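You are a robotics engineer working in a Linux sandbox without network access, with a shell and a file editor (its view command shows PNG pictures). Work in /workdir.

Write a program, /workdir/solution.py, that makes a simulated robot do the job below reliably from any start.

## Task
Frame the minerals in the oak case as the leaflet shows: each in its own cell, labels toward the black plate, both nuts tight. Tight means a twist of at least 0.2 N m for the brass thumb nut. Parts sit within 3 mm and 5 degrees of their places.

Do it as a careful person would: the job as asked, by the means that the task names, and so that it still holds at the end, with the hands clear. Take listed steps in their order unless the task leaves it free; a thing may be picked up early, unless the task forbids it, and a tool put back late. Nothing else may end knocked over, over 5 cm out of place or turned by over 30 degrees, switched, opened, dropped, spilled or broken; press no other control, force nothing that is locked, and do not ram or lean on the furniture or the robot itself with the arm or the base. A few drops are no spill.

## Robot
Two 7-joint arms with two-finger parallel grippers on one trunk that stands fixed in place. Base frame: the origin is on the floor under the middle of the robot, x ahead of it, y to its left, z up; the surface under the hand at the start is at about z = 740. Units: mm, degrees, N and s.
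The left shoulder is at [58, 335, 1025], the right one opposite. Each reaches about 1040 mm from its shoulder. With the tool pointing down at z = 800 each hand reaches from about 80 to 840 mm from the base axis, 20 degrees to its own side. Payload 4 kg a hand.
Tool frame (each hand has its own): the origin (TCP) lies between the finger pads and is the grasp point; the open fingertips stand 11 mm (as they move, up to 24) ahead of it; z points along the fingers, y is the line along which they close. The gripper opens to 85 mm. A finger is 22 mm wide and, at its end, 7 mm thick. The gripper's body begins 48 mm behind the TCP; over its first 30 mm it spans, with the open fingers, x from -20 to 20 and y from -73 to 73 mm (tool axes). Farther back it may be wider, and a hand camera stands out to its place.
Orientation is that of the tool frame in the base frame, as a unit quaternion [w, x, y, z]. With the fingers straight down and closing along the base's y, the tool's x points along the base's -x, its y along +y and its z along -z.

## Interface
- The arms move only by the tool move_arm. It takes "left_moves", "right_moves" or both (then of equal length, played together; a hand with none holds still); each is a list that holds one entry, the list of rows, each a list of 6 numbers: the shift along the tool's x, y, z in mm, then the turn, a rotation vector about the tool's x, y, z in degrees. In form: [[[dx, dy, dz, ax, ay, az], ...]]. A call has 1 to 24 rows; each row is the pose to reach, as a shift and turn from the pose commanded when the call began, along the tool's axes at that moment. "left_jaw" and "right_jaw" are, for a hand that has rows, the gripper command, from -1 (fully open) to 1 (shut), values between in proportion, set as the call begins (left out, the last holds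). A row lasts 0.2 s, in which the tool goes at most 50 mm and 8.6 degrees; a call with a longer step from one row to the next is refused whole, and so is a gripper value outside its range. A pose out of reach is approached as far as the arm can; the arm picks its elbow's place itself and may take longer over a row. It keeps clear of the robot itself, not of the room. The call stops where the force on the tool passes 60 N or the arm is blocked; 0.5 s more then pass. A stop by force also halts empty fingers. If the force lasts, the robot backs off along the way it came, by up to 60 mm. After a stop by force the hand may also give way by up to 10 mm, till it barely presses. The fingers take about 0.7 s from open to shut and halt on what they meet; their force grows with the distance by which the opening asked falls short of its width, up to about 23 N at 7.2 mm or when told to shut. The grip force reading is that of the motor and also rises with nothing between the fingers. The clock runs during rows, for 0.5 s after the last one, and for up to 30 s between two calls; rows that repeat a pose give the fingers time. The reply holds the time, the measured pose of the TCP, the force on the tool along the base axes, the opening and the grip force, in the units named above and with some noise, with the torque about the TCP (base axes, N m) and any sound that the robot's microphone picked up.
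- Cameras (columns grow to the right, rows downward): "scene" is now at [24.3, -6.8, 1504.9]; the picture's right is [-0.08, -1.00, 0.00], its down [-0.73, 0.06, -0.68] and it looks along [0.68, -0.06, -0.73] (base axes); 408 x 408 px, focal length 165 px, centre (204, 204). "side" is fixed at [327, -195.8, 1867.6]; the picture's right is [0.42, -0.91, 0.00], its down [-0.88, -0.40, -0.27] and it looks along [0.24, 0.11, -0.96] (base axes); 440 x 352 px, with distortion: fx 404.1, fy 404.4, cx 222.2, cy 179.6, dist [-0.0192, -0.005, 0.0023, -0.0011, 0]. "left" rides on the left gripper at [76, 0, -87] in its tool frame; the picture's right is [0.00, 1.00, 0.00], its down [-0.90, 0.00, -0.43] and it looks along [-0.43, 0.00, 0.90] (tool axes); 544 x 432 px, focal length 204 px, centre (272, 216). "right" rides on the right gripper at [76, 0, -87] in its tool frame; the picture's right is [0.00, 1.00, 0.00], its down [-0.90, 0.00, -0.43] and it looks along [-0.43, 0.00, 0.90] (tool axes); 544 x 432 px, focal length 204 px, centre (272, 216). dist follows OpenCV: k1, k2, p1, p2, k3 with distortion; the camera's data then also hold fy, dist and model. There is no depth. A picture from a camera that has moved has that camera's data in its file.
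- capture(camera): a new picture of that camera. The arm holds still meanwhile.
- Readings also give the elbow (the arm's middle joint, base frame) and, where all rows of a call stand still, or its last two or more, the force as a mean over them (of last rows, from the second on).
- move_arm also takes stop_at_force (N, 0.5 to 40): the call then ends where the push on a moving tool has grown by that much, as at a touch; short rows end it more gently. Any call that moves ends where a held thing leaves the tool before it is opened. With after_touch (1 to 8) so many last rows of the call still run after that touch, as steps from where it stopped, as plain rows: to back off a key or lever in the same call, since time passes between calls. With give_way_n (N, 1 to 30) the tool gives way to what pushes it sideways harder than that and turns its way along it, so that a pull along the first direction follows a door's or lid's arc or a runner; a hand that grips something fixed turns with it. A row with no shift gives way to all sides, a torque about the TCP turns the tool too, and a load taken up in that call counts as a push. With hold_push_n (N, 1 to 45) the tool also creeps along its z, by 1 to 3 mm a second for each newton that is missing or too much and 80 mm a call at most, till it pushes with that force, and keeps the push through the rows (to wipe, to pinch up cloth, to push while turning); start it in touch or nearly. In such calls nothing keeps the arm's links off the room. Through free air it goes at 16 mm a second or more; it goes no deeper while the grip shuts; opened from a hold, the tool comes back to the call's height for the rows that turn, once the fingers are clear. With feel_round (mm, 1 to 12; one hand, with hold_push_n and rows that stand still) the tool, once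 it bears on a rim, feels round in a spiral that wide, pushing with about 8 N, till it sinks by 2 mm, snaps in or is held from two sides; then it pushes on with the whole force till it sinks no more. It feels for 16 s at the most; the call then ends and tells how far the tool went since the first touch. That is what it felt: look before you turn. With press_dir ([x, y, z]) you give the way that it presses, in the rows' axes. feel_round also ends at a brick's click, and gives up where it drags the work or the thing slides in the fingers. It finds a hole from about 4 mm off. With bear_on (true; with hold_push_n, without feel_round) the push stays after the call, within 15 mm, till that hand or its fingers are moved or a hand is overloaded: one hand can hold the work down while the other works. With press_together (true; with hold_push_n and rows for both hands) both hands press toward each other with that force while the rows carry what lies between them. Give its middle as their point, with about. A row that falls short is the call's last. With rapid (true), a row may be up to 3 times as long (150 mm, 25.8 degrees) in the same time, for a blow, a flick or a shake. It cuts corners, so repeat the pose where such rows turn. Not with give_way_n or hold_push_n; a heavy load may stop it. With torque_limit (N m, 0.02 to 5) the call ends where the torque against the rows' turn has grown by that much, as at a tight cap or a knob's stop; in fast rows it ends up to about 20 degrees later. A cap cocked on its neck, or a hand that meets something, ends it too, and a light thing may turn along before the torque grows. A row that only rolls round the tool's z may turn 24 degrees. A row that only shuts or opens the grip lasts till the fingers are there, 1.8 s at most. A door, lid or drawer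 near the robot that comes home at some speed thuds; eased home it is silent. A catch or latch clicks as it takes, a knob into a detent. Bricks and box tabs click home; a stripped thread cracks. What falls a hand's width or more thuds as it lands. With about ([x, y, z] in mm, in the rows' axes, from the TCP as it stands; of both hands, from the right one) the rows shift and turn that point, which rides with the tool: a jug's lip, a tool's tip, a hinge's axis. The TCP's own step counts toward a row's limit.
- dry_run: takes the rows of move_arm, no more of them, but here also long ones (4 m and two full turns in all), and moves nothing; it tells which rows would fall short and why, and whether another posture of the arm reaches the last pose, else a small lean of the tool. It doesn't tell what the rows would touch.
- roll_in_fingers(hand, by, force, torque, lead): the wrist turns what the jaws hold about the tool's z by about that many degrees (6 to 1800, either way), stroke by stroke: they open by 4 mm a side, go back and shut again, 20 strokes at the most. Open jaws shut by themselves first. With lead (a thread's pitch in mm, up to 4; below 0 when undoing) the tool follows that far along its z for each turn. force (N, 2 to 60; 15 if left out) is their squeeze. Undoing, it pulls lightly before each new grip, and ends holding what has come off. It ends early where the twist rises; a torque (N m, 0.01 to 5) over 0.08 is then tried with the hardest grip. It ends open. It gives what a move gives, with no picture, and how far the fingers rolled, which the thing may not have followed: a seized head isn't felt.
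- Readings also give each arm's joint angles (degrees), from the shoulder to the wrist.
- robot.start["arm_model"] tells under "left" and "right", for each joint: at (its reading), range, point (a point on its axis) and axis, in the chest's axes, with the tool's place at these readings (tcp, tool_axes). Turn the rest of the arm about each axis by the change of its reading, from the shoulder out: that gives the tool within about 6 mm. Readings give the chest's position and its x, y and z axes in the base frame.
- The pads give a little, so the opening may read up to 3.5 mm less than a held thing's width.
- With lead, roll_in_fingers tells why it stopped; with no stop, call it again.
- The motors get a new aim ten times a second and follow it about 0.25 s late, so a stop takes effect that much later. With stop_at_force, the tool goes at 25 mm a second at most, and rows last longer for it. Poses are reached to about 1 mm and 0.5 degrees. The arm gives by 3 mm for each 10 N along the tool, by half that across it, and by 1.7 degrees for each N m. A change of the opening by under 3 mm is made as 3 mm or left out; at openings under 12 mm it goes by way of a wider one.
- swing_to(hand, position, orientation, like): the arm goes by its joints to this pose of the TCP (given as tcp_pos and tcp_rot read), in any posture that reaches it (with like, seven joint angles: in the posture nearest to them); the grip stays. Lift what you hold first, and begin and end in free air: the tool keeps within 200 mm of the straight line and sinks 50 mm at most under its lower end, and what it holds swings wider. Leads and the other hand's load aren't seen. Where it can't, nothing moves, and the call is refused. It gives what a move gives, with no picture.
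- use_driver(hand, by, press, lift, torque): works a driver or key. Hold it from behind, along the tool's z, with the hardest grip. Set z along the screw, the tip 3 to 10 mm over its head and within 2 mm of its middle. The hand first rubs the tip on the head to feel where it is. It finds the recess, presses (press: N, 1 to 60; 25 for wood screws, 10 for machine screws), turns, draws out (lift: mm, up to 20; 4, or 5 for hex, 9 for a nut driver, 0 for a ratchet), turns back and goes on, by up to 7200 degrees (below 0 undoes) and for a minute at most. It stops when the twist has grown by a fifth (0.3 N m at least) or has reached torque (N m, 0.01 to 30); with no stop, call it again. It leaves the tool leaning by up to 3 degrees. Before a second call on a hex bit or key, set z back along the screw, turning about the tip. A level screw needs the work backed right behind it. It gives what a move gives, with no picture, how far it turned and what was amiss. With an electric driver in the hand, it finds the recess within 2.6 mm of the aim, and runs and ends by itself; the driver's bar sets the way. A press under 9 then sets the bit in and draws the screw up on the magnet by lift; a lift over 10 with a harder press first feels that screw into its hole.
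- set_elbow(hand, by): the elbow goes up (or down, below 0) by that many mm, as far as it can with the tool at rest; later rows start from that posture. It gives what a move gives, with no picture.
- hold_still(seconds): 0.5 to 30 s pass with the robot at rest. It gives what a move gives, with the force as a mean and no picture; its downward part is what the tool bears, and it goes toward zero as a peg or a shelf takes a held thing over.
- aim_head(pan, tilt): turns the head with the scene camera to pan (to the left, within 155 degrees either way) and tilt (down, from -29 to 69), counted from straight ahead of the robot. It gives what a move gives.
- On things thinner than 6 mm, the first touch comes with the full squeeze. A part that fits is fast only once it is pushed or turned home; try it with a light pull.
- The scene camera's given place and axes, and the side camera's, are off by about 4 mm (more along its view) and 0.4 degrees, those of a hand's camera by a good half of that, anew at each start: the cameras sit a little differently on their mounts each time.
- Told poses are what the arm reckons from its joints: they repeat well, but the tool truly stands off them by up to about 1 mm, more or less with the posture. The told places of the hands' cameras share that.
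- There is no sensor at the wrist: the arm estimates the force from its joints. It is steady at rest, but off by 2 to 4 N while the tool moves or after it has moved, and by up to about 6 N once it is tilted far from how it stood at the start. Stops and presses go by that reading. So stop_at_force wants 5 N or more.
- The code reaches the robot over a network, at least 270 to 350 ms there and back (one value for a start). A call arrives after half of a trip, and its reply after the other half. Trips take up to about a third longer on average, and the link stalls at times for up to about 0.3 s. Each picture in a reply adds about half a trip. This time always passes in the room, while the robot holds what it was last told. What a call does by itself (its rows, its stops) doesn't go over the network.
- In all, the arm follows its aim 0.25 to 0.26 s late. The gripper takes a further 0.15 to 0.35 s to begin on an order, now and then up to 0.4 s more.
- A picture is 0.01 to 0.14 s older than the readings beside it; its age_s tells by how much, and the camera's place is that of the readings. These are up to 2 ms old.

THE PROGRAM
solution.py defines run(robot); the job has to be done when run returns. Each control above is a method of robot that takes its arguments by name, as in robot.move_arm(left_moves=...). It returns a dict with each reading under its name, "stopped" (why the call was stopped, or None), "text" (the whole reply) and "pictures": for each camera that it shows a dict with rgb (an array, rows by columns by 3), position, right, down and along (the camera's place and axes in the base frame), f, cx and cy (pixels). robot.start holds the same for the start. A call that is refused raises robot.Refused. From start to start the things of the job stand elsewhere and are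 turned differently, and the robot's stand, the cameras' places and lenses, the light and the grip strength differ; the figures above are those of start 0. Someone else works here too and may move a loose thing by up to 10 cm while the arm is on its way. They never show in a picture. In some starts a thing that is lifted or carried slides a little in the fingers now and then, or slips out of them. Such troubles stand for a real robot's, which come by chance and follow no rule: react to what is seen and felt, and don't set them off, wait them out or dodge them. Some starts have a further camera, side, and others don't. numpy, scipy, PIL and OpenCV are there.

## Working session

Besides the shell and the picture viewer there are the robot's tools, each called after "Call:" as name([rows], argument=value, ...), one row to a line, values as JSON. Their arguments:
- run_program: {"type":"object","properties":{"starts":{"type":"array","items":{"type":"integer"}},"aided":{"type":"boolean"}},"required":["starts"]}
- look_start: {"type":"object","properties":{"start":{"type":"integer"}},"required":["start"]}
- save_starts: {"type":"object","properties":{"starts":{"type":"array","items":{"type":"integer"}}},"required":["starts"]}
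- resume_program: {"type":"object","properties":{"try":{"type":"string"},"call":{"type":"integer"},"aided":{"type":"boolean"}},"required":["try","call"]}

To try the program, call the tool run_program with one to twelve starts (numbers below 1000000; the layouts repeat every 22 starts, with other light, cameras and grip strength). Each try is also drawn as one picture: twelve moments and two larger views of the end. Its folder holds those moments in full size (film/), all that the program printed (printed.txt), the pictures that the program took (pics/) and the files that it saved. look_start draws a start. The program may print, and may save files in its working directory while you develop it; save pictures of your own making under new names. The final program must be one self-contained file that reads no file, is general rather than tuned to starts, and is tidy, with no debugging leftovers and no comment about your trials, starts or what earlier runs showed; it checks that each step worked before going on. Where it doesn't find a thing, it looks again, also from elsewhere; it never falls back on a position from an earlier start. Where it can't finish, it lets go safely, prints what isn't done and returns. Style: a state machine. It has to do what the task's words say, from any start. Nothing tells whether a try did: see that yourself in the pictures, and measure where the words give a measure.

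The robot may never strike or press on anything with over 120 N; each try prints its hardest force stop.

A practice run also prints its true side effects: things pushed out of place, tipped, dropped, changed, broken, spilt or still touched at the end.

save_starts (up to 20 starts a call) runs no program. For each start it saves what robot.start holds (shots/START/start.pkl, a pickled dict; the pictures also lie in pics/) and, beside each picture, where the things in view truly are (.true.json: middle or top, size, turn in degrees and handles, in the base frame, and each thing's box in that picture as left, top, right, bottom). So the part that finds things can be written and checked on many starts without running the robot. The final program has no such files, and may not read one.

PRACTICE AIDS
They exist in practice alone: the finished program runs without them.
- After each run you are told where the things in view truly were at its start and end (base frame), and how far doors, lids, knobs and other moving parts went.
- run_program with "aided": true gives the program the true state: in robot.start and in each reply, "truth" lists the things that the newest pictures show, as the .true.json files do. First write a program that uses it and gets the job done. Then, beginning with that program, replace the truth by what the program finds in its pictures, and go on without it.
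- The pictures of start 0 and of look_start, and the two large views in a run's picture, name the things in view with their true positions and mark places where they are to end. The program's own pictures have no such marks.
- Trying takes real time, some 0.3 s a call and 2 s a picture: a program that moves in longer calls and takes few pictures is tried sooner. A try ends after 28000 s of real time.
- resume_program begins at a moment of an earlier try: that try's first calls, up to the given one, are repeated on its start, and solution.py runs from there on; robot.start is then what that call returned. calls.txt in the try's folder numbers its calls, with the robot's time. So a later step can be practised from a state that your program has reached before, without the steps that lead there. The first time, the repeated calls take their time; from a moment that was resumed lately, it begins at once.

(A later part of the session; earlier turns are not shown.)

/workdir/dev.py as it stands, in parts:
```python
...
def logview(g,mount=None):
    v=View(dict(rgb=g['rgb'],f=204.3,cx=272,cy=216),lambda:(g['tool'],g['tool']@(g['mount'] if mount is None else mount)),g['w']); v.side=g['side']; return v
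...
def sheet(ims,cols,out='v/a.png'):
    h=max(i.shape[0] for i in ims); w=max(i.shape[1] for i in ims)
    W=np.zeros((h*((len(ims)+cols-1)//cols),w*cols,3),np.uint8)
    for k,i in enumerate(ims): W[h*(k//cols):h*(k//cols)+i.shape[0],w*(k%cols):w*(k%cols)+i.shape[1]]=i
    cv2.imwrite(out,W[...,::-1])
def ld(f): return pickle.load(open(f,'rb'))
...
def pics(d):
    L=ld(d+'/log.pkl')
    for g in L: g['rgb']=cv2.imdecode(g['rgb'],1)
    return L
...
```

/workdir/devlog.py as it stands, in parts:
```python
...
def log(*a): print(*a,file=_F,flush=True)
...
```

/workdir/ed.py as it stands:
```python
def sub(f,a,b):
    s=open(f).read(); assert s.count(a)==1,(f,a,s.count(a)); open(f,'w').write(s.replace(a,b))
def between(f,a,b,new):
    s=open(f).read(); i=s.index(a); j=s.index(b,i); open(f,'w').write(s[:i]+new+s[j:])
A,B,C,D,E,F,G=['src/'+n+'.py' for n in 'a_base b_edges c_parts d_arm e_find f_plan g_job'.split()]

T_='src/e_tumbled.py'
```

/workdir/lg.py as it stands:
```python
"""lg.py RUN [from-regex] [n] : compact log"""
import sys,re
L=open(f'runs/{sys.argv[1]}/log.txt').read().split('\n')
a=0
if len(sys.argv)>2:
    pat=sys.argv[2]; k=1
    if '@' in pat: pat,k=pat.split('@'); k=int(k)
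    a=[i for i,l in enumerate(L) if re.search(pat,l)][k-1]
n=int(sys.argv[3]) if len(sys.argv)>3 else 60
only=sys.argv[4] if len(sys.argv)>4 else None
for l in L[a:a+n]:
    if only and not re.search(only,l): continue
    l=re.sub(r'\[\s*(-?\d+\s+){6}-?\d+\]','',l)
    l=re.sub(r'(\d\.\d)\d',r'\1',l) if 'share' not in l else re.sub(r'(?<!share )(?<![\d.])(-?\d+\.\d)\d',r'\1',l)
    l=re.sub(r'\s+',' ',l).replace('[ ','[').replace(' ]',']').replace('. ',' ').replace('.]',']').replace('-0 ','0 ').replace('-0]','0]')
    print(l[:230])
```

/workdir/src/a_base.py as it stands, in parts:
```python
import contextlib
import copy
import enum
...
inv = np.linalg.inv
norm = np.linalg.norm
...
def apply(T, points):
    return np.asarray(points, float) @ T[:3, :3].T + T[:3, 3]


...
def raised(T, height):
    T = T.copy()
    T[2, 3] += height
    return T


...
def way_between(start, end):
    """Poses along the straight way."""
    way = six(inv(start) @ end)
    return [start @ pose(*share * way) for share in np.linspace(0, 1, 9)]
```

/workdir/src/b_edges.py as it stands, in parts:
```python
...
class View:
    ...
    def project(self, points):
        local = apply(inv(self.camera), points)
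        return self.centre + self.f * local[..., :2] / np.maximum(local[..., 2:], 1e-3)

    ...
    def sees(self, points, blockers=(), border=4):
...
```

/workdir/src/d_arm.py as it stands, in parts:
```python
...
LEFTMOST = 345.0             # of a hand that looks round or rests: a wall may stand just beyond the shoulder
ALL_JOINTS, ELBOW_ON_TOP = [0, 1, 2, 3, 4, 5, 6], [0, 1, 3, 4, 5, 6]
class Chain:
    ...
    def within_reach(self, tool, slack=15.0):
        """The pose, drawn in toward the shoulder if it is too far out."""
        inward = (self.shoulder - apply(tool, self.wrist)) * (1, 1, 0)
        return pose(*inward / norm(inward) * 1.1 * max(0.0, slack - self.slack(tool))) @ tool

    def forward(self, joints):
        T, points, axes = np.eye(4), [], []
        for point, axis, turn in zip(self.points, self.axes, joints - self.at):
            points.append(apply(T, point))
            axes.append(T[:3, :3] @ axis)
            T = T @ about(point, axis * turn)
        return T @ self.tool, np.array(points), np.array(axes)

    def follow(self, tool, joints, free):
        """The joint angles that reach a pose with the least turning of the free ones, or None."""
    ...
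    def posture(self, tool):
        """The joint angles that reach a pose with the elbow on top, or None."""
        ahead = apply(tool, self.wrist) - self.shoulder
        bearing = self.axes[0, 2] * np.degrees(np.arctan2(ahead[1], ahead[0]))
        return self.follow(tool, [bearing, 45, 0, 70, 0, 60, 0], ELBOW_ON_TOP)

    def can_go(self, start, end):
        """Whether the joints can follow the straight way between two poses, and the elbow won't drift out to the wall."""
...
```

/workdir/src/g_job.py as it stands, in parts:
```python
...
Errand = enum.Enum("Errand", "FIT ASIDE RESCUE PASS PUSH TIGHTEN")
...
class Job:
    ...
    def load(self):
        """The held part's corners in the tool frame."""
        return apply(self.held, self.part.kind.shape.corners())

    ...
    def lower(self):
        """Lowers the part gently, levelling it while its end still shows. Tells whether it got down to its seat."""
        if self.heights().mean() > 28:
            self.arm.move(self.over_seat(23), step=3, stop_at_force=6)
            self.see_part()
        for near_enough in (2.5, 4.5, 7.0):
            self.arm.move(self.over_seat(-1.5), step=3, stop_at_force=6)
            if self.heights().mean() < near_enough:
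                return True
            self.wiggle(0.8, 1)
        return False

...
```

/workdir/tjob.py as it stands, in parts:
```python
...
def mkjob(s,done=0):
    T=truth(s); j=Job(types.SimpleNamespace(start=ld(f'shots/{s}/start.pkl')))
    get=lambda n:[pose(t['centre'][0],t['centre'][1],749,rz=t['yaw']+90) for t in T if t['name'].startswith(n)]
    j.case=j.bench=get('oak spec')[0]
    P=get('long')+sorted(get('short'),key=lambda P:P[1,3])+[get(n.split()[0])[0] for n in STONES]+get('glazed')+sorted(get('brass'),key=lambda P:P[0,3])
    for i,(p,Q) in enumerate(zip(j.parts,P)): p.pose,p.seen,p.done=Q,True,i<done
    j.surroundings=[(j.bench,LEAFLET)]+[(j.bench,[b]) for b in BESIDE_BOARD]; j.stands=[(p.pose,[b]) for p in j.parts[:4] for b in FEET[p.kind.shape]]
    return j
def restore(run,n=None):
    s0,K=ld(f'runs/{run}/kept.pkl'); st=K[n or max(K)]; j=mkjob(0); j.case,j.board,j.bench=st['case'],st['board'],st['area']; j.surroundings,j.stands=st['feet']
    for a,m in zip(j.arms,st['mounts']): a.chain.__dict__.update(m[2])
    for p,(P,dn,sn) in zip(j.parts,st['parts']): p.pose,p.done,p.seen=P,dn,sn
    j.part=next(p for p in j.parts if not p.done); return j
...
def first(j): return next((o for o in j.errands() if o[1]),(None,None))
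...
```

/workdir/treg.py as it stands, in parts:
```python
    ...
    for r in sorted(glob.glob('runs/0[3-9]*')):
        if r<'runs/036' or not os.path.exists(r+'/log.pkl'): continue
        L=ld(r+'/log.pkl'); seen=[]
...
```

```bash
cd /workdir && cat > t.py <<'E'
from tjob import *
def old(ch,start,end):
    q=ch.posture(start)
    for tool in way_between(start,end):
        if q is not None: q=ch.follow(tool,q,ELBOW_ON_TOP)
        if q is None or abs(q[5])<15: return False
    return True
for s in range(22):
    j=mkjob(s); out=[]
    for i,p in enumerate(j.parts):
        j.part=p
        for k in range(3):
            e,pl=first(j); ch=pl.arm.chain; a,b=ch.within_reach(raised(pl.pick,83),4),ch.within_reach(raised(pl.put,85),7)
            o,n=old(ch,a,b),ch.can_go(a,b)
            if not(o and n): out.append((i,pl.arm.side[0],e.name,o,n))
            if e is Errand.FIT: break
            p.pose=pl.place
        p.done=True
    print(s,out,flush=True)
E
python t.py; python story.py 044_start214 044_start200 044_start211 044_start220 | cut -c1-330 | grep -v -E "^<[a-z ]+ . FIT> OK"
```

```text
0 [(1, 'r', 'FIT', False, False)]
1 []
2 [(1, 'l', 'FIT', False, False), (2, 'l', 'FIT', False, False), (3, 'l', 'FIT', True, False), (4, 'l', 'FIT', True, False), (7, 'l', 'FIT', True, False)]
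3 []
4 [(1, 'r', 'FIT', False, False)]
5 [(1, 'r', 'FIT', False, False)]
6 [(1, 'r', 'FIT', False, False)]
7 []
8 []
9 [(2, 'r', 'FIT', False, False)]
10 [(1, 'l', 'FIT', False, False)]
11 []
12 []
13 [(1, 'r', 'FIT', False, False), (3, 'r', 'FIT', False, False)]
14 []
15 []
16 [(3, 'r', 'FIT', False, False)]
17 []
18 [(1, 'r', 'FIT', False, False)]
19 [(1, 'r', 'FIT', False, False)]
20 []
21 [(3, 'r', 'FIT', False, False)]
== 044_start214
survey <long  r FIT> draw_out <long  r FIT> LEFT recover survey seek (p37 m581/1.00 [-0 5 26] lean 10; err 1 tilt 10) 
  <long  r RESCUE w4/32 lean 9>0 to 30 -465> survey <long  r FIT> OK
<short r FIT> DROP recover survey seek (p67 m203/0.99 [83 -113 3] lean 93; err 0 tilt 90) (p72 m295/1.00 [83 -113 2] lean 92; err 1 tilt 90) 
  <short r PASS w22.0/34 lean 12>90 to -104 32> hand_over 
  <short l RESCUE w4/32 lean 0>0 to -30 465> survey <short l FIT> OK
<ameth l FIT> draw_out 
  <ameth l ASIDE w23/38 lean 0>0 to 29 405> <ameth l FIT> OK
<malac l FIT> recover survey <malac l FIT> OK
<rose  l FIT> draw_out 
  <rose  l ASIDE w23/38 lean 10>10 to -60 225> <rose  l FIT> OK
<lapis l FIT> draw_out 
  <lapis l ASIDE w23/38 lean 5>5 to 75 210> <lapis l FIT> LEFT recover survey seek (p172 m404/0.79 [29 256 25] lean 131; err 1 tilt 132) (p177 m546/0.87 [29 256 25] lean 131; err 1 tilt 132) 
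  <lapis l RESCUE w8.0/24 lean 11>65 to 119 285> survey <lapis l FIT> OK
<thumb r FIT> DROP recover survey seek (p228 m194/0.80 [9 -171 15] lean 178; err 0 tilt 180) 
  <thumb r RESCUE w26.0/42 lean 44>70 to -1 -420> survey <thumb r FIT> OK

== 044_start200
survey <long  l FIT> OK
<ameth l FIT> DROP recover survey seek (p59 m541/0.84 [15 369 26] lean 129; err 1 tilt 128) (p64 m533/0.84 [15 369 27] lean 129; err 1 tilt 128) 
  <ameth l RESCUE w8.0/24 lean 9>65 to 120 435> survey <ameth l FIT> draw_out 
  <ameth l ASIDE w23/38 lean 0>0 to 105 405> <ameth l FIT> OK
<malac l FIT> recover survey <malac l FIT> OK
<jaspe l FIT> DROP recover survey <jaspe l FIT> OK
<lapis l FIT> LEFT recover survey <lapis l FIT> OK

  <thumb r ASIDE w26.0/44 lean 0>0 to -74 -195> <thumb l FIT> OK

== 044_start211
survey <long  r FIT> OK
<pyrit r FIT> DROP recover survey seek (p65 m318/0.78 [-20 133 59] lean 33; err 1 tilt 32) 
  <pyrit r RESCUE w23/39 lean 33>0 to -60 210> survey <pyrit r FIT> OK

  <rose  l ASIDE w23/38 lean 0>0 to -75 225> <rose  r FIT> OK
<lapis l FIT> DROP recover survey seek (p115 m265/0.69 [-33 33 35] lean 47; err 2 tilt 48) 
  <lapis l RESCUE w23/39 lean 25>45 to -0 210> survey <lapis r FIT> OK

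== 044_start220
survey <long  r FIT> DROP recover survey seek (p30 m465/0.99 [45 0 46] lean 1; err 1 tilt 0) 
  <long  r RESCUE w4/32 lean 0>0 to 30 -465> survey <long  r FIT> OK
<short r FIT> LEFT recover survey seek (p67 m343/0.97 [173 -1 11] lean 113; err 0 tilt 114) 
  <short r PASS w22.0/34 lean 7>90 to -82 105> hand_over 
  <short l RESCUE w4/32 lean 0>0 to 150 375> survey <short l FIT> draw_out <short l FIT> OK
<ameth l FIT> DROP recover survey <ameth l FIT> OK
<pyrit r FIT> LEFT recover survey <pyrit r FIT> OK
<malac l FIT> recover survey <malac l FIT> OK

  <rose  l ASIDE w23/38 lean 0>0 to -60 210> <rose  r FIT> OK
```

```bash
cd /workdir && grep " cal " runs/044_start214/log.txt | tr -s ' '; python lg.py 044_start214 'PLAN long' 42 | grep -v -E "^(grasp|lift|carry|approach)"; python lg.py 044_start214 'PLAN ameth' 46 | grep -v -E "^(grasp|lift|carry|approach)"
```

```text
 cal [575.55 -51.71 748.57 0. 0. -11.27] [-0.02 0.01 -0.03 0.06 0.02 -0.07 0. -0.21 2.51 3.72 0.06 0.05 -0.02] [ 0.08 -0.09 0.1 0.06 0.02 -0.08 0.01 -1.73 0.74 -2.06 -0.03 0.2 0.23] 0.98
 PLAN long divider right aside FIT w 4/18 cost 5.0 tip [0 0 6.3] pitch 15 tilt 0 lean 15>15 to [0 0 6 0 0 0] yaw pick 79 put 79 slack 87 194
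 #44 swing<approach r 167.2 [696.6 -82.5 903.5] [10.3 -12.6 78.1] F [0 1.6 1] w 85.1 0.1 
 #45 jaws<approach r 169.8 [696.6 -82.3 903.8] [10.3 -12.7 78.1] F [-0.2 1.7 0.9] w 18.5 0.0 
 pic20 best LONG_DIVIDER share 0.98 n 196 d [0.1 0.1 0 0 0 -0.0] at [698.0 -76.3 748.5 168.6]
 #47 approach r 172.2 [696.7 -81.8 818.3] [10.3 -12.6 78.1] F [-0.3 1.1 1.3] w 18.5 0.0 
 pic21 approach LONG_DIVIDER share 1.00 n 148 d [0.0 -0.2 0 0 0 -0.0] at [698 -76.1 748.5 168.6]
 #49 take_hold<grasp r 175.3 [697.4 -82.7 778.8] [10.3 -12.7 78.1] F [-0.2 1.4 2] w 18.5 0.0 
 #50 jaws<take_hold<grasp r 177.7 [697.4 -82.6 779.1] [9.8 -12.2 78.3] F [-0.5 1.4 2.3] w 4.0 31.7 
 #51 lift r 179.5 [697.5 -83.1 804.2] [10 -12.3 78.3] F [0.1 1.8 1.6] w 4.0 32.1 
 #52 carry r 181.2 [696.8 -82.9 862.4] [10 -12.3 78.3] F [-0.2 0.8 1.8] w 4.0 31.1 
 #53 carry r 183.6 [574.9 -58.9 870.8] [10.7 -12.6 78.1] F [0.3 1 2] w 4.0 31.5 
align long divider [381s]
 pic22 see_part LONG_DIVIDER share 1.00 n 86 d [-0.0 0.2 -0.0 0.2 0 0.1] inhand [-0.0 0.5 -0.3 0.2 0 0.1] seat [0.4 -0.4 85.6 0.4 0.3 0.0] TRUE tilt 1 foot 85 yaw 0
 pic22 refit_case CASE share 0.99 n 391 d [0.1 0.1 -0.0 0 0 -0.0] at [575.7 -51.6 748.4 -11.2]
 #55 align r 186.9 [574.5 -57.7 830] [10 -12.4 78.2] F [0.7 1.6 1.8] w 4.0 31.8 
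 pic23 see_part LONG_DIVIDER share 1.00 n 86 d [0.0 0.1 -0.0 0.4 0 0.0] inhand [-0.0 0.6 -0.3 0.7 0 0.1] seat [0.2 0.6 44.9 0.4 -0.1 0.1] TRUE tilt 0 foot 45 yaw 0
 pic23 refit_case CASE share 1.00 n 301 d [-0.1 0.0 0.0 0 0 -0.0] at [575.5 -51.5 748.6 -11.3]
insert long divider [389s]
 #57 settle<insert r 189.8 [573.8 -58.2 827.1] [9.5 -12.1 78.4] F [0.5 1.1 1.9] w 4.0 31.6 
 #58 settle<insert r 192.2 [574.7 -57.8 827.4] [9.8 -12.3 78.3] F [0.3 1.8 1.5] w 4.0 32.0 
 #59 settle<insert r 194.6 [574.1 -57.8 827.5] [9.8 -11.9 78.1] F [0.1 1.1 1.4] w 4.0 31.6 
 #60 wiggle<work_in<insert r 200.2 [574.4 -57.8 821.2] [9.7 -11.9 77.6] F [0.6 1.5 0.7] w 4.0 31.7 
 pic24 see_part LONG_DIVIDER share 1.00 n 88 d [0.0 -0.6 -0.1 -1.3 0 0.2] inhand [-0.0 0.0 -0.4 -0.6 0 0.4] seat [0.1 -0.3 35.8 -1.3 0.0 -0.1] TRUE tilt 0 foot 33 yaw -1
 #62 work_in<insert r 201.9 [574.5 -58 818.1] [9.7 -11.9 77.6] F [0.5 1.3 1.1] w 4.0 32.2 
 pic25 see_part LONG_DIVIDER share 1.00 n 88 d [0.0 0.0 0 0.1 0 0.0] inhand [-0.0 0.0 -0.4 -0.4 0 0.4] seat [0.0 -0.4 32.6 -1.2 0.0 -0.1] TRUE tilt 0 foot 30 yaw -1
 #64 lower<insert r 204.1 [574.7 -57.9 807.9] [10.8 -12.8 78.1] F [-0.3 0.5 1.9] w 4.0 31.7 
 pic26 see_part LONG_DIVIDER share 1.00 n 88 d [0 -0.0 -0.0 -0.2 0 -0.2] inhand [-0.0 0.0 -0.5 -0.7 0 0.1] seat [0.0 0.0 22.8 -0.1 0.2 0.0] TRUE tilt 1 foot 19 yaw 0
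 #66 lower<insert r 207.2 [574.3 -57.8 792.8] [10.7 -13.1 78.1] F [-0.7 0.9 1.1] w 4.0 31.6 stopped in row 9 (right hand): TOUCH 
 #67 wiggle<lower<insert r 212.7 [573.9 -57.9 792.8] [10.6 -13.3 78] F [-0.2 2.1 3.9] w 4.0 32.3 
 #68 lower<insert r 214.1 [573.9 -58.3 792.8] [10.6 -13.3 77.8] F [-0.1 1.6 1.2] w 4.0 31.1 stopped in row 3 (right hand): TOUCH 
 #69 wiggle<lower<insert r 219.8 [573.9 -58 792.7] [10.7 -13.2 77.8] F [0.9 2.1 3.7] w 4.0 31.9 
 #70 lower<insert r 221.1 [574 -58.6 792.8] [10.7 -13.2 77.8] F [0.5 1 1.9] w 4.0 31.8 stopped in row 3 (right hand): TOUCH 
 #71 wiggle<lower<insert r 226.7 [574.1 -58.2 792.7] [10.7 -13.2 78] F [-0.2 1.9 3.8] w 4.0 30.9 
draw_out long divider [472s]
 #72 draw_out r 227.8 [574.5 -58.3 792.7] [11 -13.1 78.2] F [-0.9 1.5 3.4] w 4.0 31.1 
 #73 draw_out r 230.8 [575.3 -57.7 833.9] [10.8 -13.1 78.2] F [0.5 1 1.2] w 4.0 31.3 
 PLAN long divider right aside FIT w 4/18 cost 5.0 tip [0 0 6.3] pitch 15 tilt 0 lean 15>15 to [0 0 6 0 0 0] yaw pick 79 put 79 slack 87 194
 PLAN amethyst left aside FIT w 23/38 cost -0.1 tip [4 0 10.5] pitch 0 tilt 0 lean 0>0 to [31 93 6 0 0 0] yaw pick -8 put -11 slack 108 85
 #387 swing<approach l 1164.1 [680.9 336.8 908.6] [0.1 -0.1 -8.3] F [3 -1.3 0] w 11.9 0.1 
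 #388 jaws<approach l 1166.5 [680.9 336.9 908.3] [0.1 0 -8.3] F [3.1 -0.8 -0.1] w 38.0 0.0 
 pic106 best TILE share 0.72 n 123 d [0.0 -0.2 0 0 0 0.2] at [676.5 337.2 748.5 -8.1]
 #390 approach l 1168.9 [679.3 336 822] [-0.3 0.3 -8.3] F [1.7 -0.2 -0.6] w 38.0 0.0 
 pic107 approach TILE share 0.79 n 63 d [-0.0 -0.1 0 0 0 -0.1] at [676.4 337.1 748.5 -8.2]
 #392 take_hold<grasp l 1172.0 [680 336.5 783.2] [0.1 -0.2 -8.1] F [3.4 0.8 -0.1] w 38.0 0.0 
 #393 jaws<take_hold<grasp l 1174.4 [679.9 336.5 783.1] [0.1 -0.2 -8.1] F [3.2 0.7 -0.2] w 20.1 34.7 
 pic108 see_part TILE share 0.82 n 34 d [-0.2 0.0 0.0 -0.0 -0.0 0.0] inhand [-0.1 0.0 -0.5 -0.0 -0.0 0.0] seat [-8.5 308.0 -6 0.2 -0.2 3.0] TRUE tilt 0 foot -6 yaw 0
 #395 lift l 1176.7 [680.4 336.4 809.1] [0.1 -0.2 -8.1] F [1.6 1.1 -1.1] w 20.1 34.3 
 #396 carry l 1178.3 [680.3 336.5 866.4] [0.1 -0.2 -8.1] F [2 -0.2 -1.2] w 20.1 35.0 
 #397 carry l 1182.2 [628.9 32.5 874.6] [-0.3 0 -11.3] F [1.8 0.4 -2.1] w 20.1 34.9 
align amethyst [1589s]
 pic109 refit_case CASE share 0.96 n 380 d [-0.1 -0.2 0.1 0 0 0.0] at [575.7 -51.8 748.7 -11.2]
 #399 align l 1185.5 [627.6 32.2 834] [0.1 0.2 -11.1] F [2.7 0.1 -1.4] w 20.1 35.0 
 pic110 refit_case CASE share 0.92 n 252 d [0.0 0.2 -0.1 0 0 -0.0] at [575.7 -51.5 748.4 -11.3]
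set_in amethyst [1594s]
 #401 settle<feel_past<<genexpr> l 1188.4 [628 32.3 833.1] [0.1 0.2 -11.4] F [2 -1 -1.3] w 20.1 34.8 
 #402 feel_past<<genexpr><set_in l 1190.3 [628.1 32.2 831.1] [0 0.1 -11.4] F [2 -0.3 -0.9] w 20.1 34.4 stopped in row 6 (left hand): TOUCH 
 #403 feel_past<<genexpr><set_in l 1191.6 [628 33.3 834.9] [0.1 0.2 -11.4] F [1.7 0.4 -2.1] w 20.1 34.5 
 #404 settle<feel_past<<genexpr> l 1194.0 [628.7 34.4 832.3] [-0.3 0.2 -11.6] F [1.9 0 -0.6] w 20.1 34.9 
 #405 feel_past<<genexpr><set_in l 1195.8 [629 34.1 831.3] [-0.3 0.2 -11.6] F [1 -0.6 1.1] w 20.1 35.0 stopped in row 4 (left hand): TOUCH 
 #406 feel_past<<genexpr><set_in l 1197.0 [627.5 34.1 834.4] [0.1 0.3 -11.6] F [0.3 -0.4 -2.1] w 20.1 34.9 
 #407 settle<feel_past<<genexpr> l 1199.4 [628.6 31.3 833.2] [0.1 -0.2 -11.3] F [0.5 0.8 -1.5] w 20.1 34.4 
 #408 settle<feel_past<<genexpr> l 1201.8 [628.3 31.5 833.5] [-0.3 0.2 -11.3] F [4.3 0.6 -2.6] w 20.1 35.2 
 #409 feel_past<<genexpr><set_in l 1203.8 [628.3 31.2 831.1] [-0.3 0 -11.1] F [3.8 0.4 -2.3] w 20.1 34.8 stopped in row 6 (left hand): TOUCH 
 #410 feel_past<<genexpr><set_in l 1205.0 [628.3 31.4 834.5] [-0.2 0.1 -11.6] F [3.2 -0.8 -2.1] w 20.1 35.1 
 #411 settle<feel_past<<genexpr> l 1207.4 [629.2 33.1 833.7] [0.2 0.6 -11.3] F [2.1 -0.5 -2.3] w 20.1 35.0 
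 #412 settle<feel_past<<genexpr> l 1209.8 [629.4 32.8 833.1] [0.2 0.1 -11.3] F [1 0.5 -1.1] w 20.1 34.7 
 #413 feel_past<<genexpr><set_in l 1211.7 [629.7 32.5 830.8] [0.1 -0.1 -11.3] F [0.4 1.1 -0.2] w 20.1 34.3 stopped in row 5 (left hand): TOUCH 
 #414 feel_past<<genexpr><set_in l 1212.9 [628.9 32.4 835.4] [0 0.5 -11.3] F [1.2 0.1 -2.5] w 20.1 34.5 
 #415 settle<feel_past<<genexpr> l 1215.3 [627.2 32.9 832.7] [0 0 -11.4] F [2 0.1 -2.2] w 20.1 34.6 
 #416 feel_past<<genexpr><set_in l 1217.1 [627.6 32.8 830.9] [0 0 -11.4] F [2.4 -0.4 -0.8] w 20.1 35.2 stopped in row 5 (left hand): TOUCH 
 #417 feel_past<<genexpr><set_in l 1218.4 [626.9 32.9 834.7] [0 0 -11.4] F [2.2 -0.8 -1.1] w 20.1 35.0 
draw_out amethyst [1632s]
 #418 draw_out l 1220.8 [626.8 33.2 871.3] [0 0 -11.4] F [2 -0.3 -2.3] w 20.1 35.0 
 PLAN amethyst left aside ASIDE w 23/38 cost 3.5 tip [4 0 10.5] pitch 0 tilt 0 lean 0>0 to [29 405 0 0 0 0] yaw pick -8 put -11 slack 108 100
 #419 carry l 1226.6 [689.3 338.7 865] [-0.1 0.5 -11.5] F [2.7 -0.1 -1.1] w 20.1 35.1 
set_aside amethyst [1643s]
 #420 set_aside l 1231.7 [688 338.6 787.9] [-0.1 0 -11.5] F [0.7 -0.2 1.4] w 20.1 34.4 stopped in row 21 (left hand): TOUCH 
 #421 set_aside l 1233.1 [688 338.5 787.9] [-0.1 -0.1 -11.5] F [0.3 -1.1 0.9] w 20.1 35.3 stopped in row 2 (left hand): TOUCH 
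```

```bash
cd /workdir && python lg.py 044_start214 'PLAN long@2' 26 | grep -v -E "^(grasp|lift|carry|approach)"; for r in 214 200 220; do python lg.py 044_start$r 'PLAN malac' 8 'pic'; python lg.py 044_start$r 'PLAN malac@2' 8 'pic'; done
```

```text
 PLAN long divider right aside FIT w 4/18 cost 5.0 tip [0 0 6.3] pitch 15 tilt 0 lean 15>15 to [0 0 6 0 0 0] yaw pick 79 put 79 slack 87 194
 #74 carry r 232.0 [574.5 -57.7 862.8] [10.8 -13.1 78.2] F [0.3 0.2 1.5] w 4.0 31.5 
 #75 carry r 233.4 [574.5 -57.8 870] [10.8 -13.1 77.6] F [-1.1 0.2 1.2] w 4.0 30.8 
align long divider [483s]
 pic27 see_part LONG_DIVIDER share 0.98 n 96 d [0.0 -1.7 -0.2 -7.4 0 -0.0] inhand [-0.0 -1.6 -0.7 -8.1 -0.0 0.1] seat [-0.0 -1.4 84.4 -7.4 0.2 -0.4] TRUE tilt 1 foot 77 yaw -0
 pic27 refit_case CASE share 0.98 n 390 d [-0.0 0.3 0.0 0 0 -0.0] at [575.5 -51.2 748.6 -11.3]
 #77 align r 236.7 [574.3 -59.9 829.7] [15.2 -19.6 77.4] F [0.2 0.8 2.5] w 4.0 31.2 
 pic28 see_part LONG_DIVIDER share 0.95 n 96 d [-0.0 -0.2 -0.0 -1.0 0 -0.0] inhand [-0.0 -1.9 -0.8 -9.2 -0.0 0.0] seat [0.6 -0.4 45.1 -1.1 -0.5 -0.1] TRUE tilt 7 foot 22 yaw 0
 pic28 refit_case CASE share 0.99 n 362 d [-0.0 -0.2 0.2 0 0 -0.0] at [575.5 -51.5 748.8 -11.3]
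insert long divider [490s]
 #79 settle<insert r 239.6 [573.6 -60.6 826.7] [16.5 -20 77.9] F [0.6 0.6 2.1] w 4.0 31.6 
 #80 settle<insert r 242.1 [574.4 -60.3 826.6] [16.9 -20.3 77] F [-0.1 0.9 1.5] w 4.0 30.9 
 #81 settle<insert r 244.6 [574.3 -60.8 826.6] [16.9 -20 77.6] F [-1 1.2 1.6] w 4.0 31.5 
 #82 settle<insert r 247.0 [573.9 -60.8 826.3] [16.7 -20.2 77.1] F [-0.3 1.1 2.2] w 4.0 30.7 
 #83 settle<insert r 249.5 [573.2 -60.1 827.2] [16.6 -20.3 77.1] F [0.2 0.9 1.8] w 0.0 28.2 stopped in row 8 (right hand): the held thing left the tool 
 #84 settle<insert r 251.9 [574 -60.4 826.8] [16.6 -20.2 77.3] F [-0.3 1.2 2.1] w 0.0 27.8 
 #85 wiggle<work_in<insert r 257.5 [573.3 -60.2 821.7] [16.6 -20.2 77.3] F [-0.4 2 4] w 0.0 25.0 
recover long divider [520s]
 #86 rise<recover r 259.2 [574.4 -60.4 850.9] [16.6 -20.4 77.4] F [0.6 1.9 1.2] w 0.0 28.2 
 #87 rise<recover r 260.8 [574 -60.5 908.8] [16.6 -20.4 77.4] F [-1 1.2 1.5] w 0.0 28.2 
survey long divider [523s]
 #88 jaws<survey r 263.4 [573.9 -60.6 908.4] [16.6 -20.4 77.4] F [-1 1.1 1.5] w 85.1 0.1 
 #89 swing<survey r 271.9 [430.2 -60.1 990.1] [-0.2 -29.8 0.2] F [-0.5 2.4 1.5] w 85.1 0.1 
 #91 swing<survey r 277.7 [430.6 -349.7 989.9] [0 -29.9 0.1] F [0.3 1.9 2.1] w 85.1 0.1 
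 #93 swing<survey r 281.3 [560.5 -209.8 950.3] [0.2 -25.1 0] F [0.1 1.6 0.3] w 85.1 0.1 
 PLAN malachite left aside FIT w 23/38 cost 0.5 tip [4 0 11.4] pitch 5 tilt 0 lean 5>5 to [31 -31 6 0 0 0] yaw pick -9 put -11 slack 61 65
 pic123 best TILE share 0.83 n 123 d [0.1 -0.2 0 0 0 0.0] at [745.8 233.6 748.5 -9.2]
 pic124 approach TILE share 0.00 n 57 d [0 0 0 0 0 0] at [745.8 233.6 748.5 -9.2]
 PLAN malachite left aside FIT w 23/38 cost 1.4 tip [4 0 13.3] pitch 15 tilt 0 lean 15>15 to [31 -31 6 0 0 0] yaw pick -10 put -11 slack 67 116
 pic133 best TILE share 0.89 n 123 d [0.2 -0.3 0 0 0 -0.0] at [800.5 254.8 748.5 -10.2]
 pic134 approach TILE share 1.00 n 77 d [-0.3 -0.0 0 0 0 0.1] at [800.1 254.8 748.5 -10.1]
 PLAN malachite left aside FIT w 23/38 cost -0.0 tip [4 0 10.5] pitch 0 tilt 0 lean 0>0 to [31 -31 6 0 0 0] yaw pick 11 put 9 slack 79 63
 pic94 best TILE share 1.00 n 123 d [-0.2 -0.4 0 0 0 0.3] at [700.9 436.8 748.6 11.2]
 pic95 approach TILE share 0.00 n 62 d [0 0 0 0 0 0] at [700.9 436.8 748.6 11.2]
 PLAN malachite left aside FIT w 23/38 cost 1.0 tip [4 0 12.4] pitch 10 tilt 0 lean 10>10 to [31 -31 6 0 0 0] yaw pick 8 put 9 slack 62 112
 pic104 best TILE share 0.79 n 123 d [-0.1 -0.2 0 0 0 -0.0] at [763.7 508.4 748.6 7.7]
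 pic105 approach TILE share 1.00 n 81 d [0.0 0.0 0 0 0 0.2] at [763.7 508.4 748.6 8.0]
 PLAN malachite left aside FIT w 23/38 cost 1.0 tip [4 0 12.4] pitch 10 tilt 0 lean 10>10 to [31 -31 6 0 0 0] yaw pick 3 put 1 slack 162 59
 pic136 best TILE share 0.93 n 123 d [-0.0 -0.2 0 0 0 0.1] at [669.4 210.5 748.6 3.0]
 pic137 approach TILE share 0.00 n 71 d [0 0 0 0 0 0] at [669.4 210.5 748.6 3.0]
 PLAN malachite left aside FIT w 23/38 cost 1.0 tip [4 0 12.4] pitch 10 tilt 0 lean 10>10 to [31 -31 6 0 0 0] yaw pick 3 put 1 slack 72 59
 pic146 best TILE share 1.00 n 123 d [-0.6 -0.0 0 0 0 0.0] at [760.8 210.3 748.6 2.6]
 pic147 approach TILE share 1.00 n 70 d [-0.2 0.1 0 0 0 -0.0] at [760.6 210.5 748.6 2.6]
```

```bash
cd /workdir && sed -i 's/for near_enough in (2.5, 4.5, 7.0)/for near_enough in (2.5, 5.0, 9.0)/' src/g_job.py && cat > t.py <<'E'
from tjob import *
j=mkjob(2)
for i,p in enumerate(j.parts[:8]):
    j.part=p; e,pl=first(j); ch=pl.arm.chain; a,b=ch.within_reach(raised(pl.pick,83),4),ch.within_reach(raised(pl.put,85),7)
    if i in(3,4,7):
        q=ch.posture(a); print(i,ch.limits.T,apply(inv(j.bench),ch.shoulder))
        for T in way_between(a,b):
            q=ch.follow(T,q,ALL_JOINTS); print(q if q is None else (q.round(),ch.forward(q)[1][3].round(),apply(inv(j.bench),ch.forward(q)[1][3]).round()))
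            if q is None: break
    p.done=True
E
python t.py; cat /tmp/outD.txt
```

```text
3 [[-175. -126. -175.    2. -175. -117. -175.]
 [ 175.  126.  175.  145.  175.  117.  175.]] [-538.61  312.5   275.9 ]
(array([-10.,  74.,   0.,  16., -25.,  90.,  91.]), array([ 457.,  405., 1142.]), array([-136.,  319.,  393.]))
(array([ -8.,  60.,   0.,  46., -26.,  70.,  87.]), array([ 421.,  389., 1233.]), array([-174.,  309.,  484.]))
(array([ -6.,  53.,   2.,  63., -29.,  57.,  79.]), array([ 392.,  368., 1281.]), array([-206.,  293.,  532.]))
(array([ -1.,  47.,   4.,  76., -31.,  46.,  71.]), array([ 366.,  342., 1314.]), array([-236.,  272.,  565.]))
(array([  5.,  42.,   7.,  86., -33.,  36.,  60.]), array([ 341.,  311., 1338.]), array([-265.,  245.,  589.]))
(array([ 14.,  38.,  13.,  93., -35.,  29.,  47.]), array([ 317.,  274., 1354.]), array([-295.,  212.,  605.]))
(array([ 25.,  37.,  21.,  99., -34.,  25.,  32.]), array([ 292.,  228., 1361.]), array([-327.,  171.,  612.]))
(array([ 39.,  37.,  32., 102., -33.,  24.,  15.]), array([ 263.,  176., 1360.]), array([-363.,  123.,  611.]))
(array([ 52.,  39.,  44., 103., -33.,  27.,  -3.]), array([ 231.,  122., 1348.]), array([-403.,   75.,  599.]))
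4 [[-175. -126. -175.    2. -175. -117. -175.]
 [ 175.  126.  175.  145.  175.  117.  175.]] [-538.61  312.5   275.9 ]
(array([-19.,  45.,   0.,  73.,  -0.,  62.,   7.]), array([ 339.,  430., 1323.]), array([-248.,  362.,  574.]))
(array([-15.,  44.,  -0.,  74.,   0.,  62.,   3.]), array([ 343.,  410., 1326.]), array([-248.,  342.,  577.]))
(array([-11.,  44.,  -0.,  74.,   0.,  62.,  -0.]), array([ 346.,  391., 1328.]), array([-248.,  322.,  579.]))
(array([-7., 44., -0., 74.,  0., 62., -4.]), array([ 350.,  371., 1327.]), array([-247.,  303.,  578.]))
(array([-3., 44., -0., 73.,  0., 63., -7.]), array([ 354.,  352., 1325.]), array([-246.,  283.,  576.]))
(array([  1.,  45.,  -0.,  71.,   0.,  64., -11.]), array([ 359.,  333., 1321.]), array([-244.,  263.,  572.]))
(array([  4.,  46.,  -0.,  69.,   0.,  65., -14.]), array([ 364.,  313., 1316.]), array([-242.,  243.,  567.]))
(array([  8.,  48.,  -0.,  66.,   0.,  67., -17.]), array([ 369.,  293., 1308.]), array([-240.,  222.,  559.]))
(array([ 11.,  50.,  -0.,  62.,   0.,  69., -20.]), array([ 375.,  273., 1298.]), array([-237.,  201.,  549.]))
7 [[-175. -126. -175.    2. -175. -117. -175.]
 [ 175.  126.  175.  145.  175.  117.  175.]] [-538.61  312.5   275.9 ]
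(array([-21.,  32.,   0.,  99.,  -1.,  44.,   7.]), array([ 266.,  414., 1382.]), array([-323.,  358.,  633.]))
(array([-13.,  32.,   0.,  98.,  -0.,  44.,  -0.]), array([ 277.,  385., 1381.]), array([-317.,  327.,  632.]))
(array([-5., 33.,  1., 96.,  0., 46., -8.]), array([ 290.,  355., 1377.]), array([-309.,  296.,  628.]))
(array([  2.,  35.,   1.,  92.,   1.,  48., -14.]), array([ 303.,  326., 1368.]), array([-300.,  265.,  619.]))
(array([  9.,  38.,   1.,  86.,   1.,  51., -20.]), array([ 318.,  296., 1356.]), array([-290.,  233.,  607.]))
(array([ 15.,  42.,   1.,  78.,   1.,  55., -25.]), array([ 333.,  265., 1338.]), array([-280.,  200.,  589.]))
(array([ 20.,  46.,   2.,  68.,   1.,  61., -29.]), array([ 349.,  232., 1314.]), array([-269.,  166.,  565.]))
(array([ 24.,  52.,   2.,  56.,   1.,  67., -33.]), array([ 367.,  199., 1282.]), array([-257.,  130.,  533.]))
(array([ 28.,  60.,   2.,  39.,   1.,  77., -36.]), array([ 386.,  164., 1233.]), array([-243.,   93.,  484.]))
```

```bash
cd /workdir && cat > t.py <<'E'
from ed import *
between(D,'    def can_go(self','class Slipped','''    def can_go(self, start, end):
        """Whether the joints can follow the straight way between two poses, and the elbow won't drift out to the wall."""
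        steady = drifting = self.posture(start)
        for tool in way_between(start, end):
            if steady is not None:
                steady, drifting = self.follow(tool, steady, ELBOW_ON_TOP), self.follow(tool, drifting, ALL_JOINTS)
            if steady is None or drifting is None or abs(steady[5]) < 15:
                return False
            if self.elbow_y(drifting) > max(self.elbow_y(steady) + 20, LEFTMOST + 60):
                return False
        return True

    def elbow_y(self, joints):
        return self.forward(joints)[1][3, 1]


''')
E
python t.py; python build.py limit=6500 drop=2; sleep 420; cat /tmp/aD.txt /tmp/bD.txt | wc -l;  cat /tmp/aD.txt /tmp/bD.txt | grep -v " ok "; python -c "
import pickle;print(len(pickle.load(open('reg.pkl','rb'))))"
```

```text
undefined set() {'start', 'tag'} unused set() set()
2195 lines
49
0 033_1 22 long  9 BAD 587/1.00 e1.8 t2 | 129/0.52 e5.3 t39 29s
24 034_4 136 brass 90 BAD 52/0.53 e4.1 t11 | 35/0.48 e3.3 t170 | 2/0.41 e149.7 t92[ 57 -30  60] 32s
33 034_7 83 jaspe 53 BAD 360/0.75 e16.6 t55 | 86/0.51 e100.8 t126[107 213  19] | 86/0.51 e100.8 t126[107 213  19] 32s
47 034_9 99 lapis 126 BAD 305/0.76 e48.3 t57[-30  96  38] | 286/0.74 e0.9 t127 32s
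115
```

```bash
cd /workdir && cat > t.py <<'E'
from tjob import *
ims=[]
for run in sorted(glob.glob('runs/043*'))[:11]+sorted(glob.glob('runs/044*'))[1:]:
    s0,K=ld(run+'/kept.pkl'); B=K[max(K)]['area']; L=ld(run+'/log.pkl')[:20]
    ys,zs=np.meshgrid(np.linspace(210,-210,400),np.linspace(200,0,220)); P=apply(B,np.dstack([235+.58*zs,ys,zs]).reshape(-1,3)); best=None
    for g in L:
        g['rgb']=cv2.imdecode(g['rgb'],1); v=logview(g); s=v.sees(P[::97]).mean()-norm(v.camera[:3,3]-P.mean(0))/2000
        if best is None or s>best[0]: best=(s,v)
    v=best[1]; im=cv2.remap(v.rgb,v.project(P).reshape(220,400,2).astype(np.float32),None,cv2.INTER_CUBIC).clip(0,255).astype(np.uint8); cv2.putText(im,run[-3:],(2,14),0,.5,(255,0,0),1); ims.append(im)
sheet(ims,4)
E
python t.py
```

```text
(no output)
```

View /workdir/v/a.png

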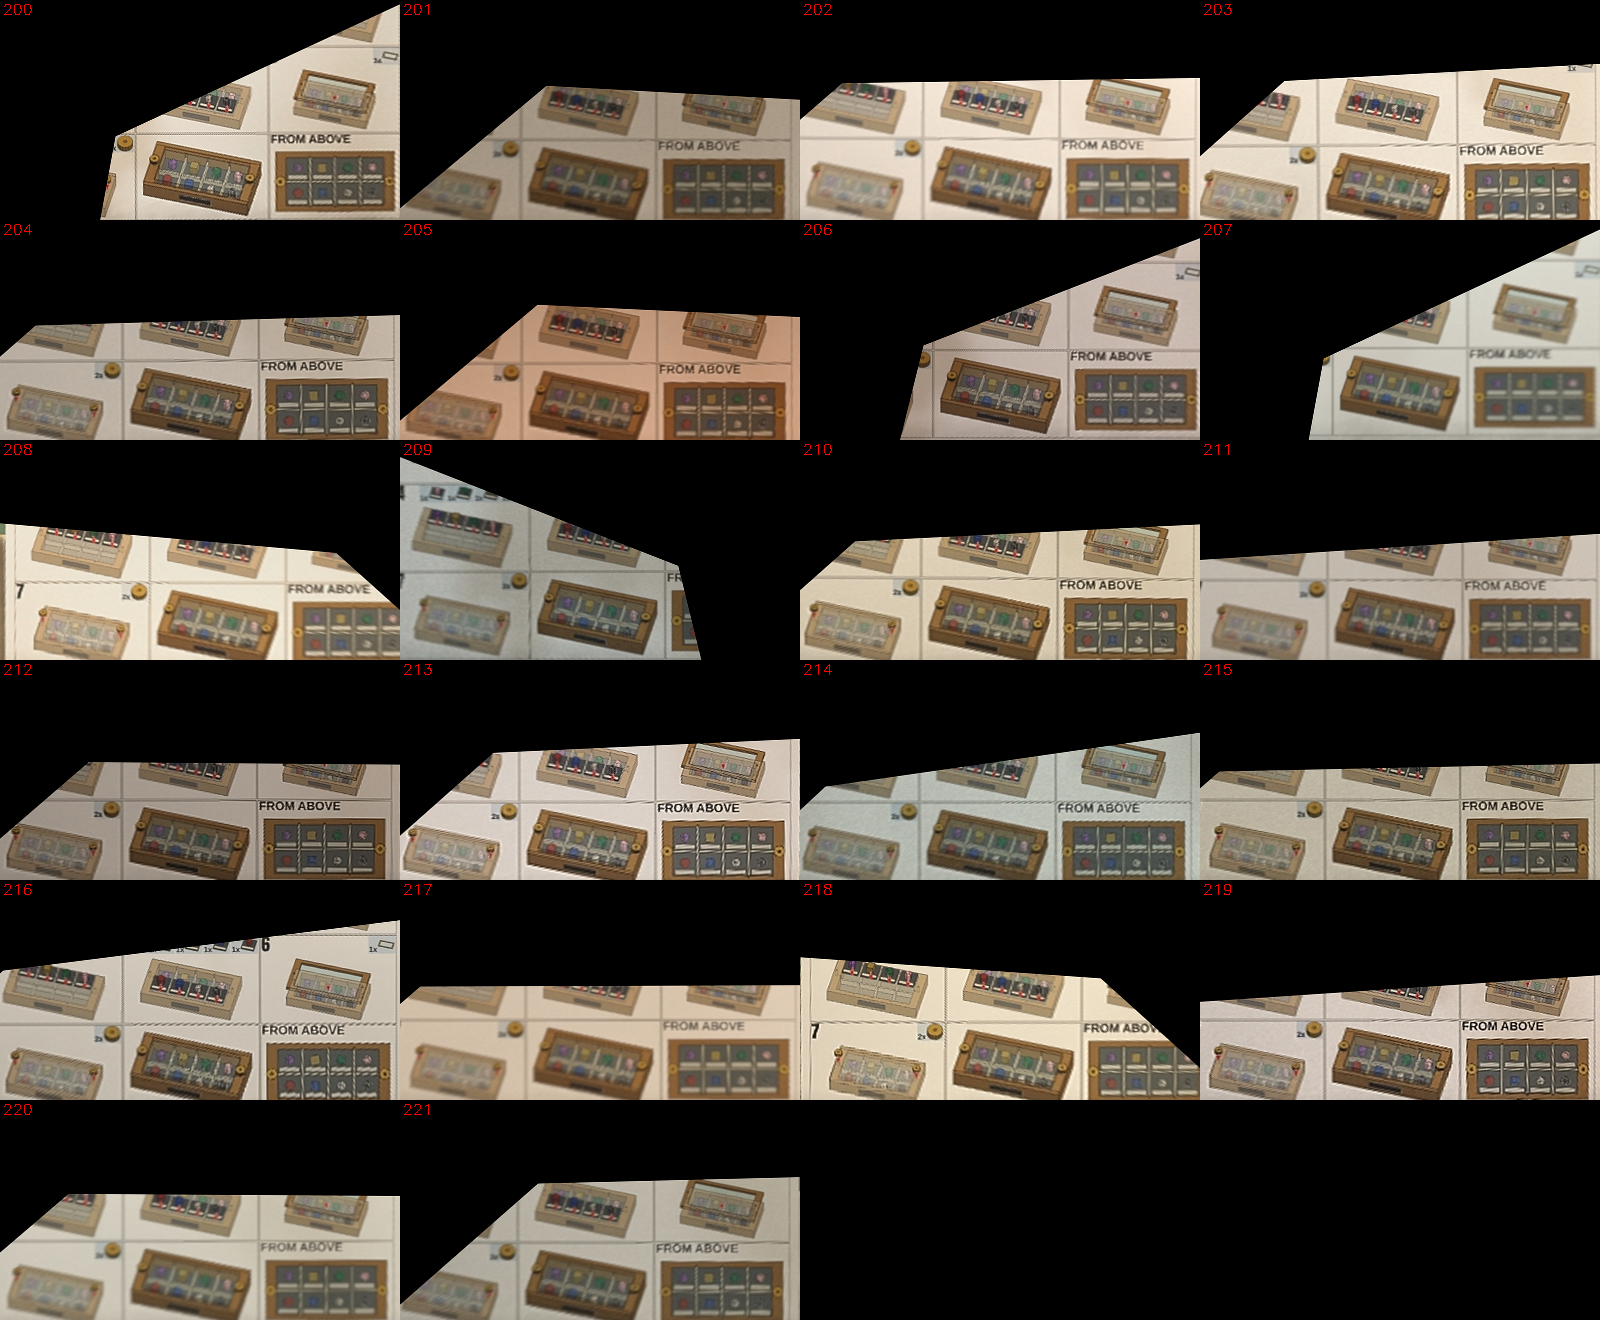

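```bash
cd /workdir && cat > t.py <<'E'
from ed import *
sub(A,'import contextlib\n','''"""Frames eight minerals in an oak case, in the leaflet's order: the long divider, the three short
ones, the specimens, the glazed front and the two thumb nuts.

Things are found by fitting edge models to the pictures of the hand cameras. The class Job is
a state machine, which takes each part through

    choose > approach > grasp > lift > carry > align > insert or set_in > release > verify > tick_off
                                                     > start_nut > tighten > tick_off

A part that doesn't go in is drawn out and aimed anew. One that has been moved or has slipped is
looked for again (recover, survey, seek), and first set upright on the board if it has tumbled.
When nothing helps, withdraw puts down what is held, and report tells what isn't done.
"""

import contextlib
''')
E
python t.py; sleep 560; cat /tmp/aD.txt /tmp/bD.txt | wc -l; grep -h "^24 " reg_*.out
```

```text
92
24 034_4 136 brass 90 BAD 37/0.52 e6.8 t95 | 30/0.46 e3.8 t158 | 6/0.46 e170.9 t106[-117 -268   10] 28s
```

```bash
cd /workdir && for i in $(seq 56); do pgrep -f treg.py >/dev/null || break; sleep 10; done; cat /tmp/outD.txt | cut -c1-170
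```

```text
0 033_1 22 long  9 BAD 587/1.00 e1.8 t2 | 129/0.52 e5.3 t39 29s
24 034_4 136 brass 90 BAD 52/0.53 e4.1 t11 | 35/0.48 e3.3 t170 | 2/0.41 e149.7 t92[ 57 -30  60] 32s
33 034_7 83 jaspe 53 BAD 360/0.75 e16.6 t55 | 86/0.51 e100.8 t126[107 213  19] | 86/0.51 e100.8 t126[107 213  19] 32s
47 034_9 99 lapis 126 BAD 305/0.76 e48.3 t57[-30  96  38] | 286/0.74 e0.9 t127 32s
73 040_4 90 brass 90 WEAK 77/0.60 e1.3 t88 | 45/0.50 e3.1 t15 | 2/0.41 e148.6 t101[ -87 -105   64] 29s
92 043_202 30 long  0 BAD 90/0.48 e37.5 t65[ 44 -11   9] | 82/0.48 e37.2 t115[ 44 -10   9] | -5/0.31 e158.0 t58[   2 -123   77] 21s
93 043_202 48 long  0 BAD 94/0.49 e38.2 t66[ 44 -14   9] | 85/0.51 e35.9 t71[45  5  8] | -17/0.19 e152.1 t54[ 30 109 101] 20s
108
```

```bash
cd /workdir && cat > t.py <<'E'
from tjob import *
d=ld('reg.pkl')[92]; print(d['t'],apply(inv(d['obs'][0][0]),d['t']['centre']))
L=pics(d['run']); sheet([L[i]['rgb'] for i in range(30,35)],3)
E
python t.py; python story.py 043_start202 | head -5 | cut -c1-700
```

```text
{'name': 'long divider', 'centre': [626.0, -137.0, 760.0], 'size': [251.0, 4.0, 22.0], 'yaw': -91.0, 'tilt': 0, 'foot_top_z': [749.0, 771.0]} [80.15 -2.9  10.89]
== 043_start202
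survey <long  r FIT> DROP recover survey seek (p30 m175/0.57 [-123 -67 -3] lean 44; err 206 tilt 0) (p35 m250/0.67 [-121 4 -1] lean 23; err 205 tilt 0) 
  <long  r RESCUE w4/32 lean 23>0 to 30 -465> recover survey seek (p48 m165/0.56 [-123 -72 -3] lean 44; err 208 tilt 0) (p53 m244/0.66 [-121 4 -1] lean 22; err 205 tilt 0) 
  <long  l RESCUE w4/32 lean 22>0 to 150 390> recover survey seek (p66 m178/0.58 [-123 0 -3] lean 43; err 196 tilt 0) (p71 m242/0.66 [-121 18 -2] lean 25; err 207 tilt 0) 
  <long  r RESCUE w4/32 lean 25>0 to 30 -465> recover survey seek (p84 m173/0.57 [-123 -0 -3] lean 44; err 196 tilt 0) (p89 m227/0.64 [-121 41 -3] lean 25; err 210 tilt 0) 
```

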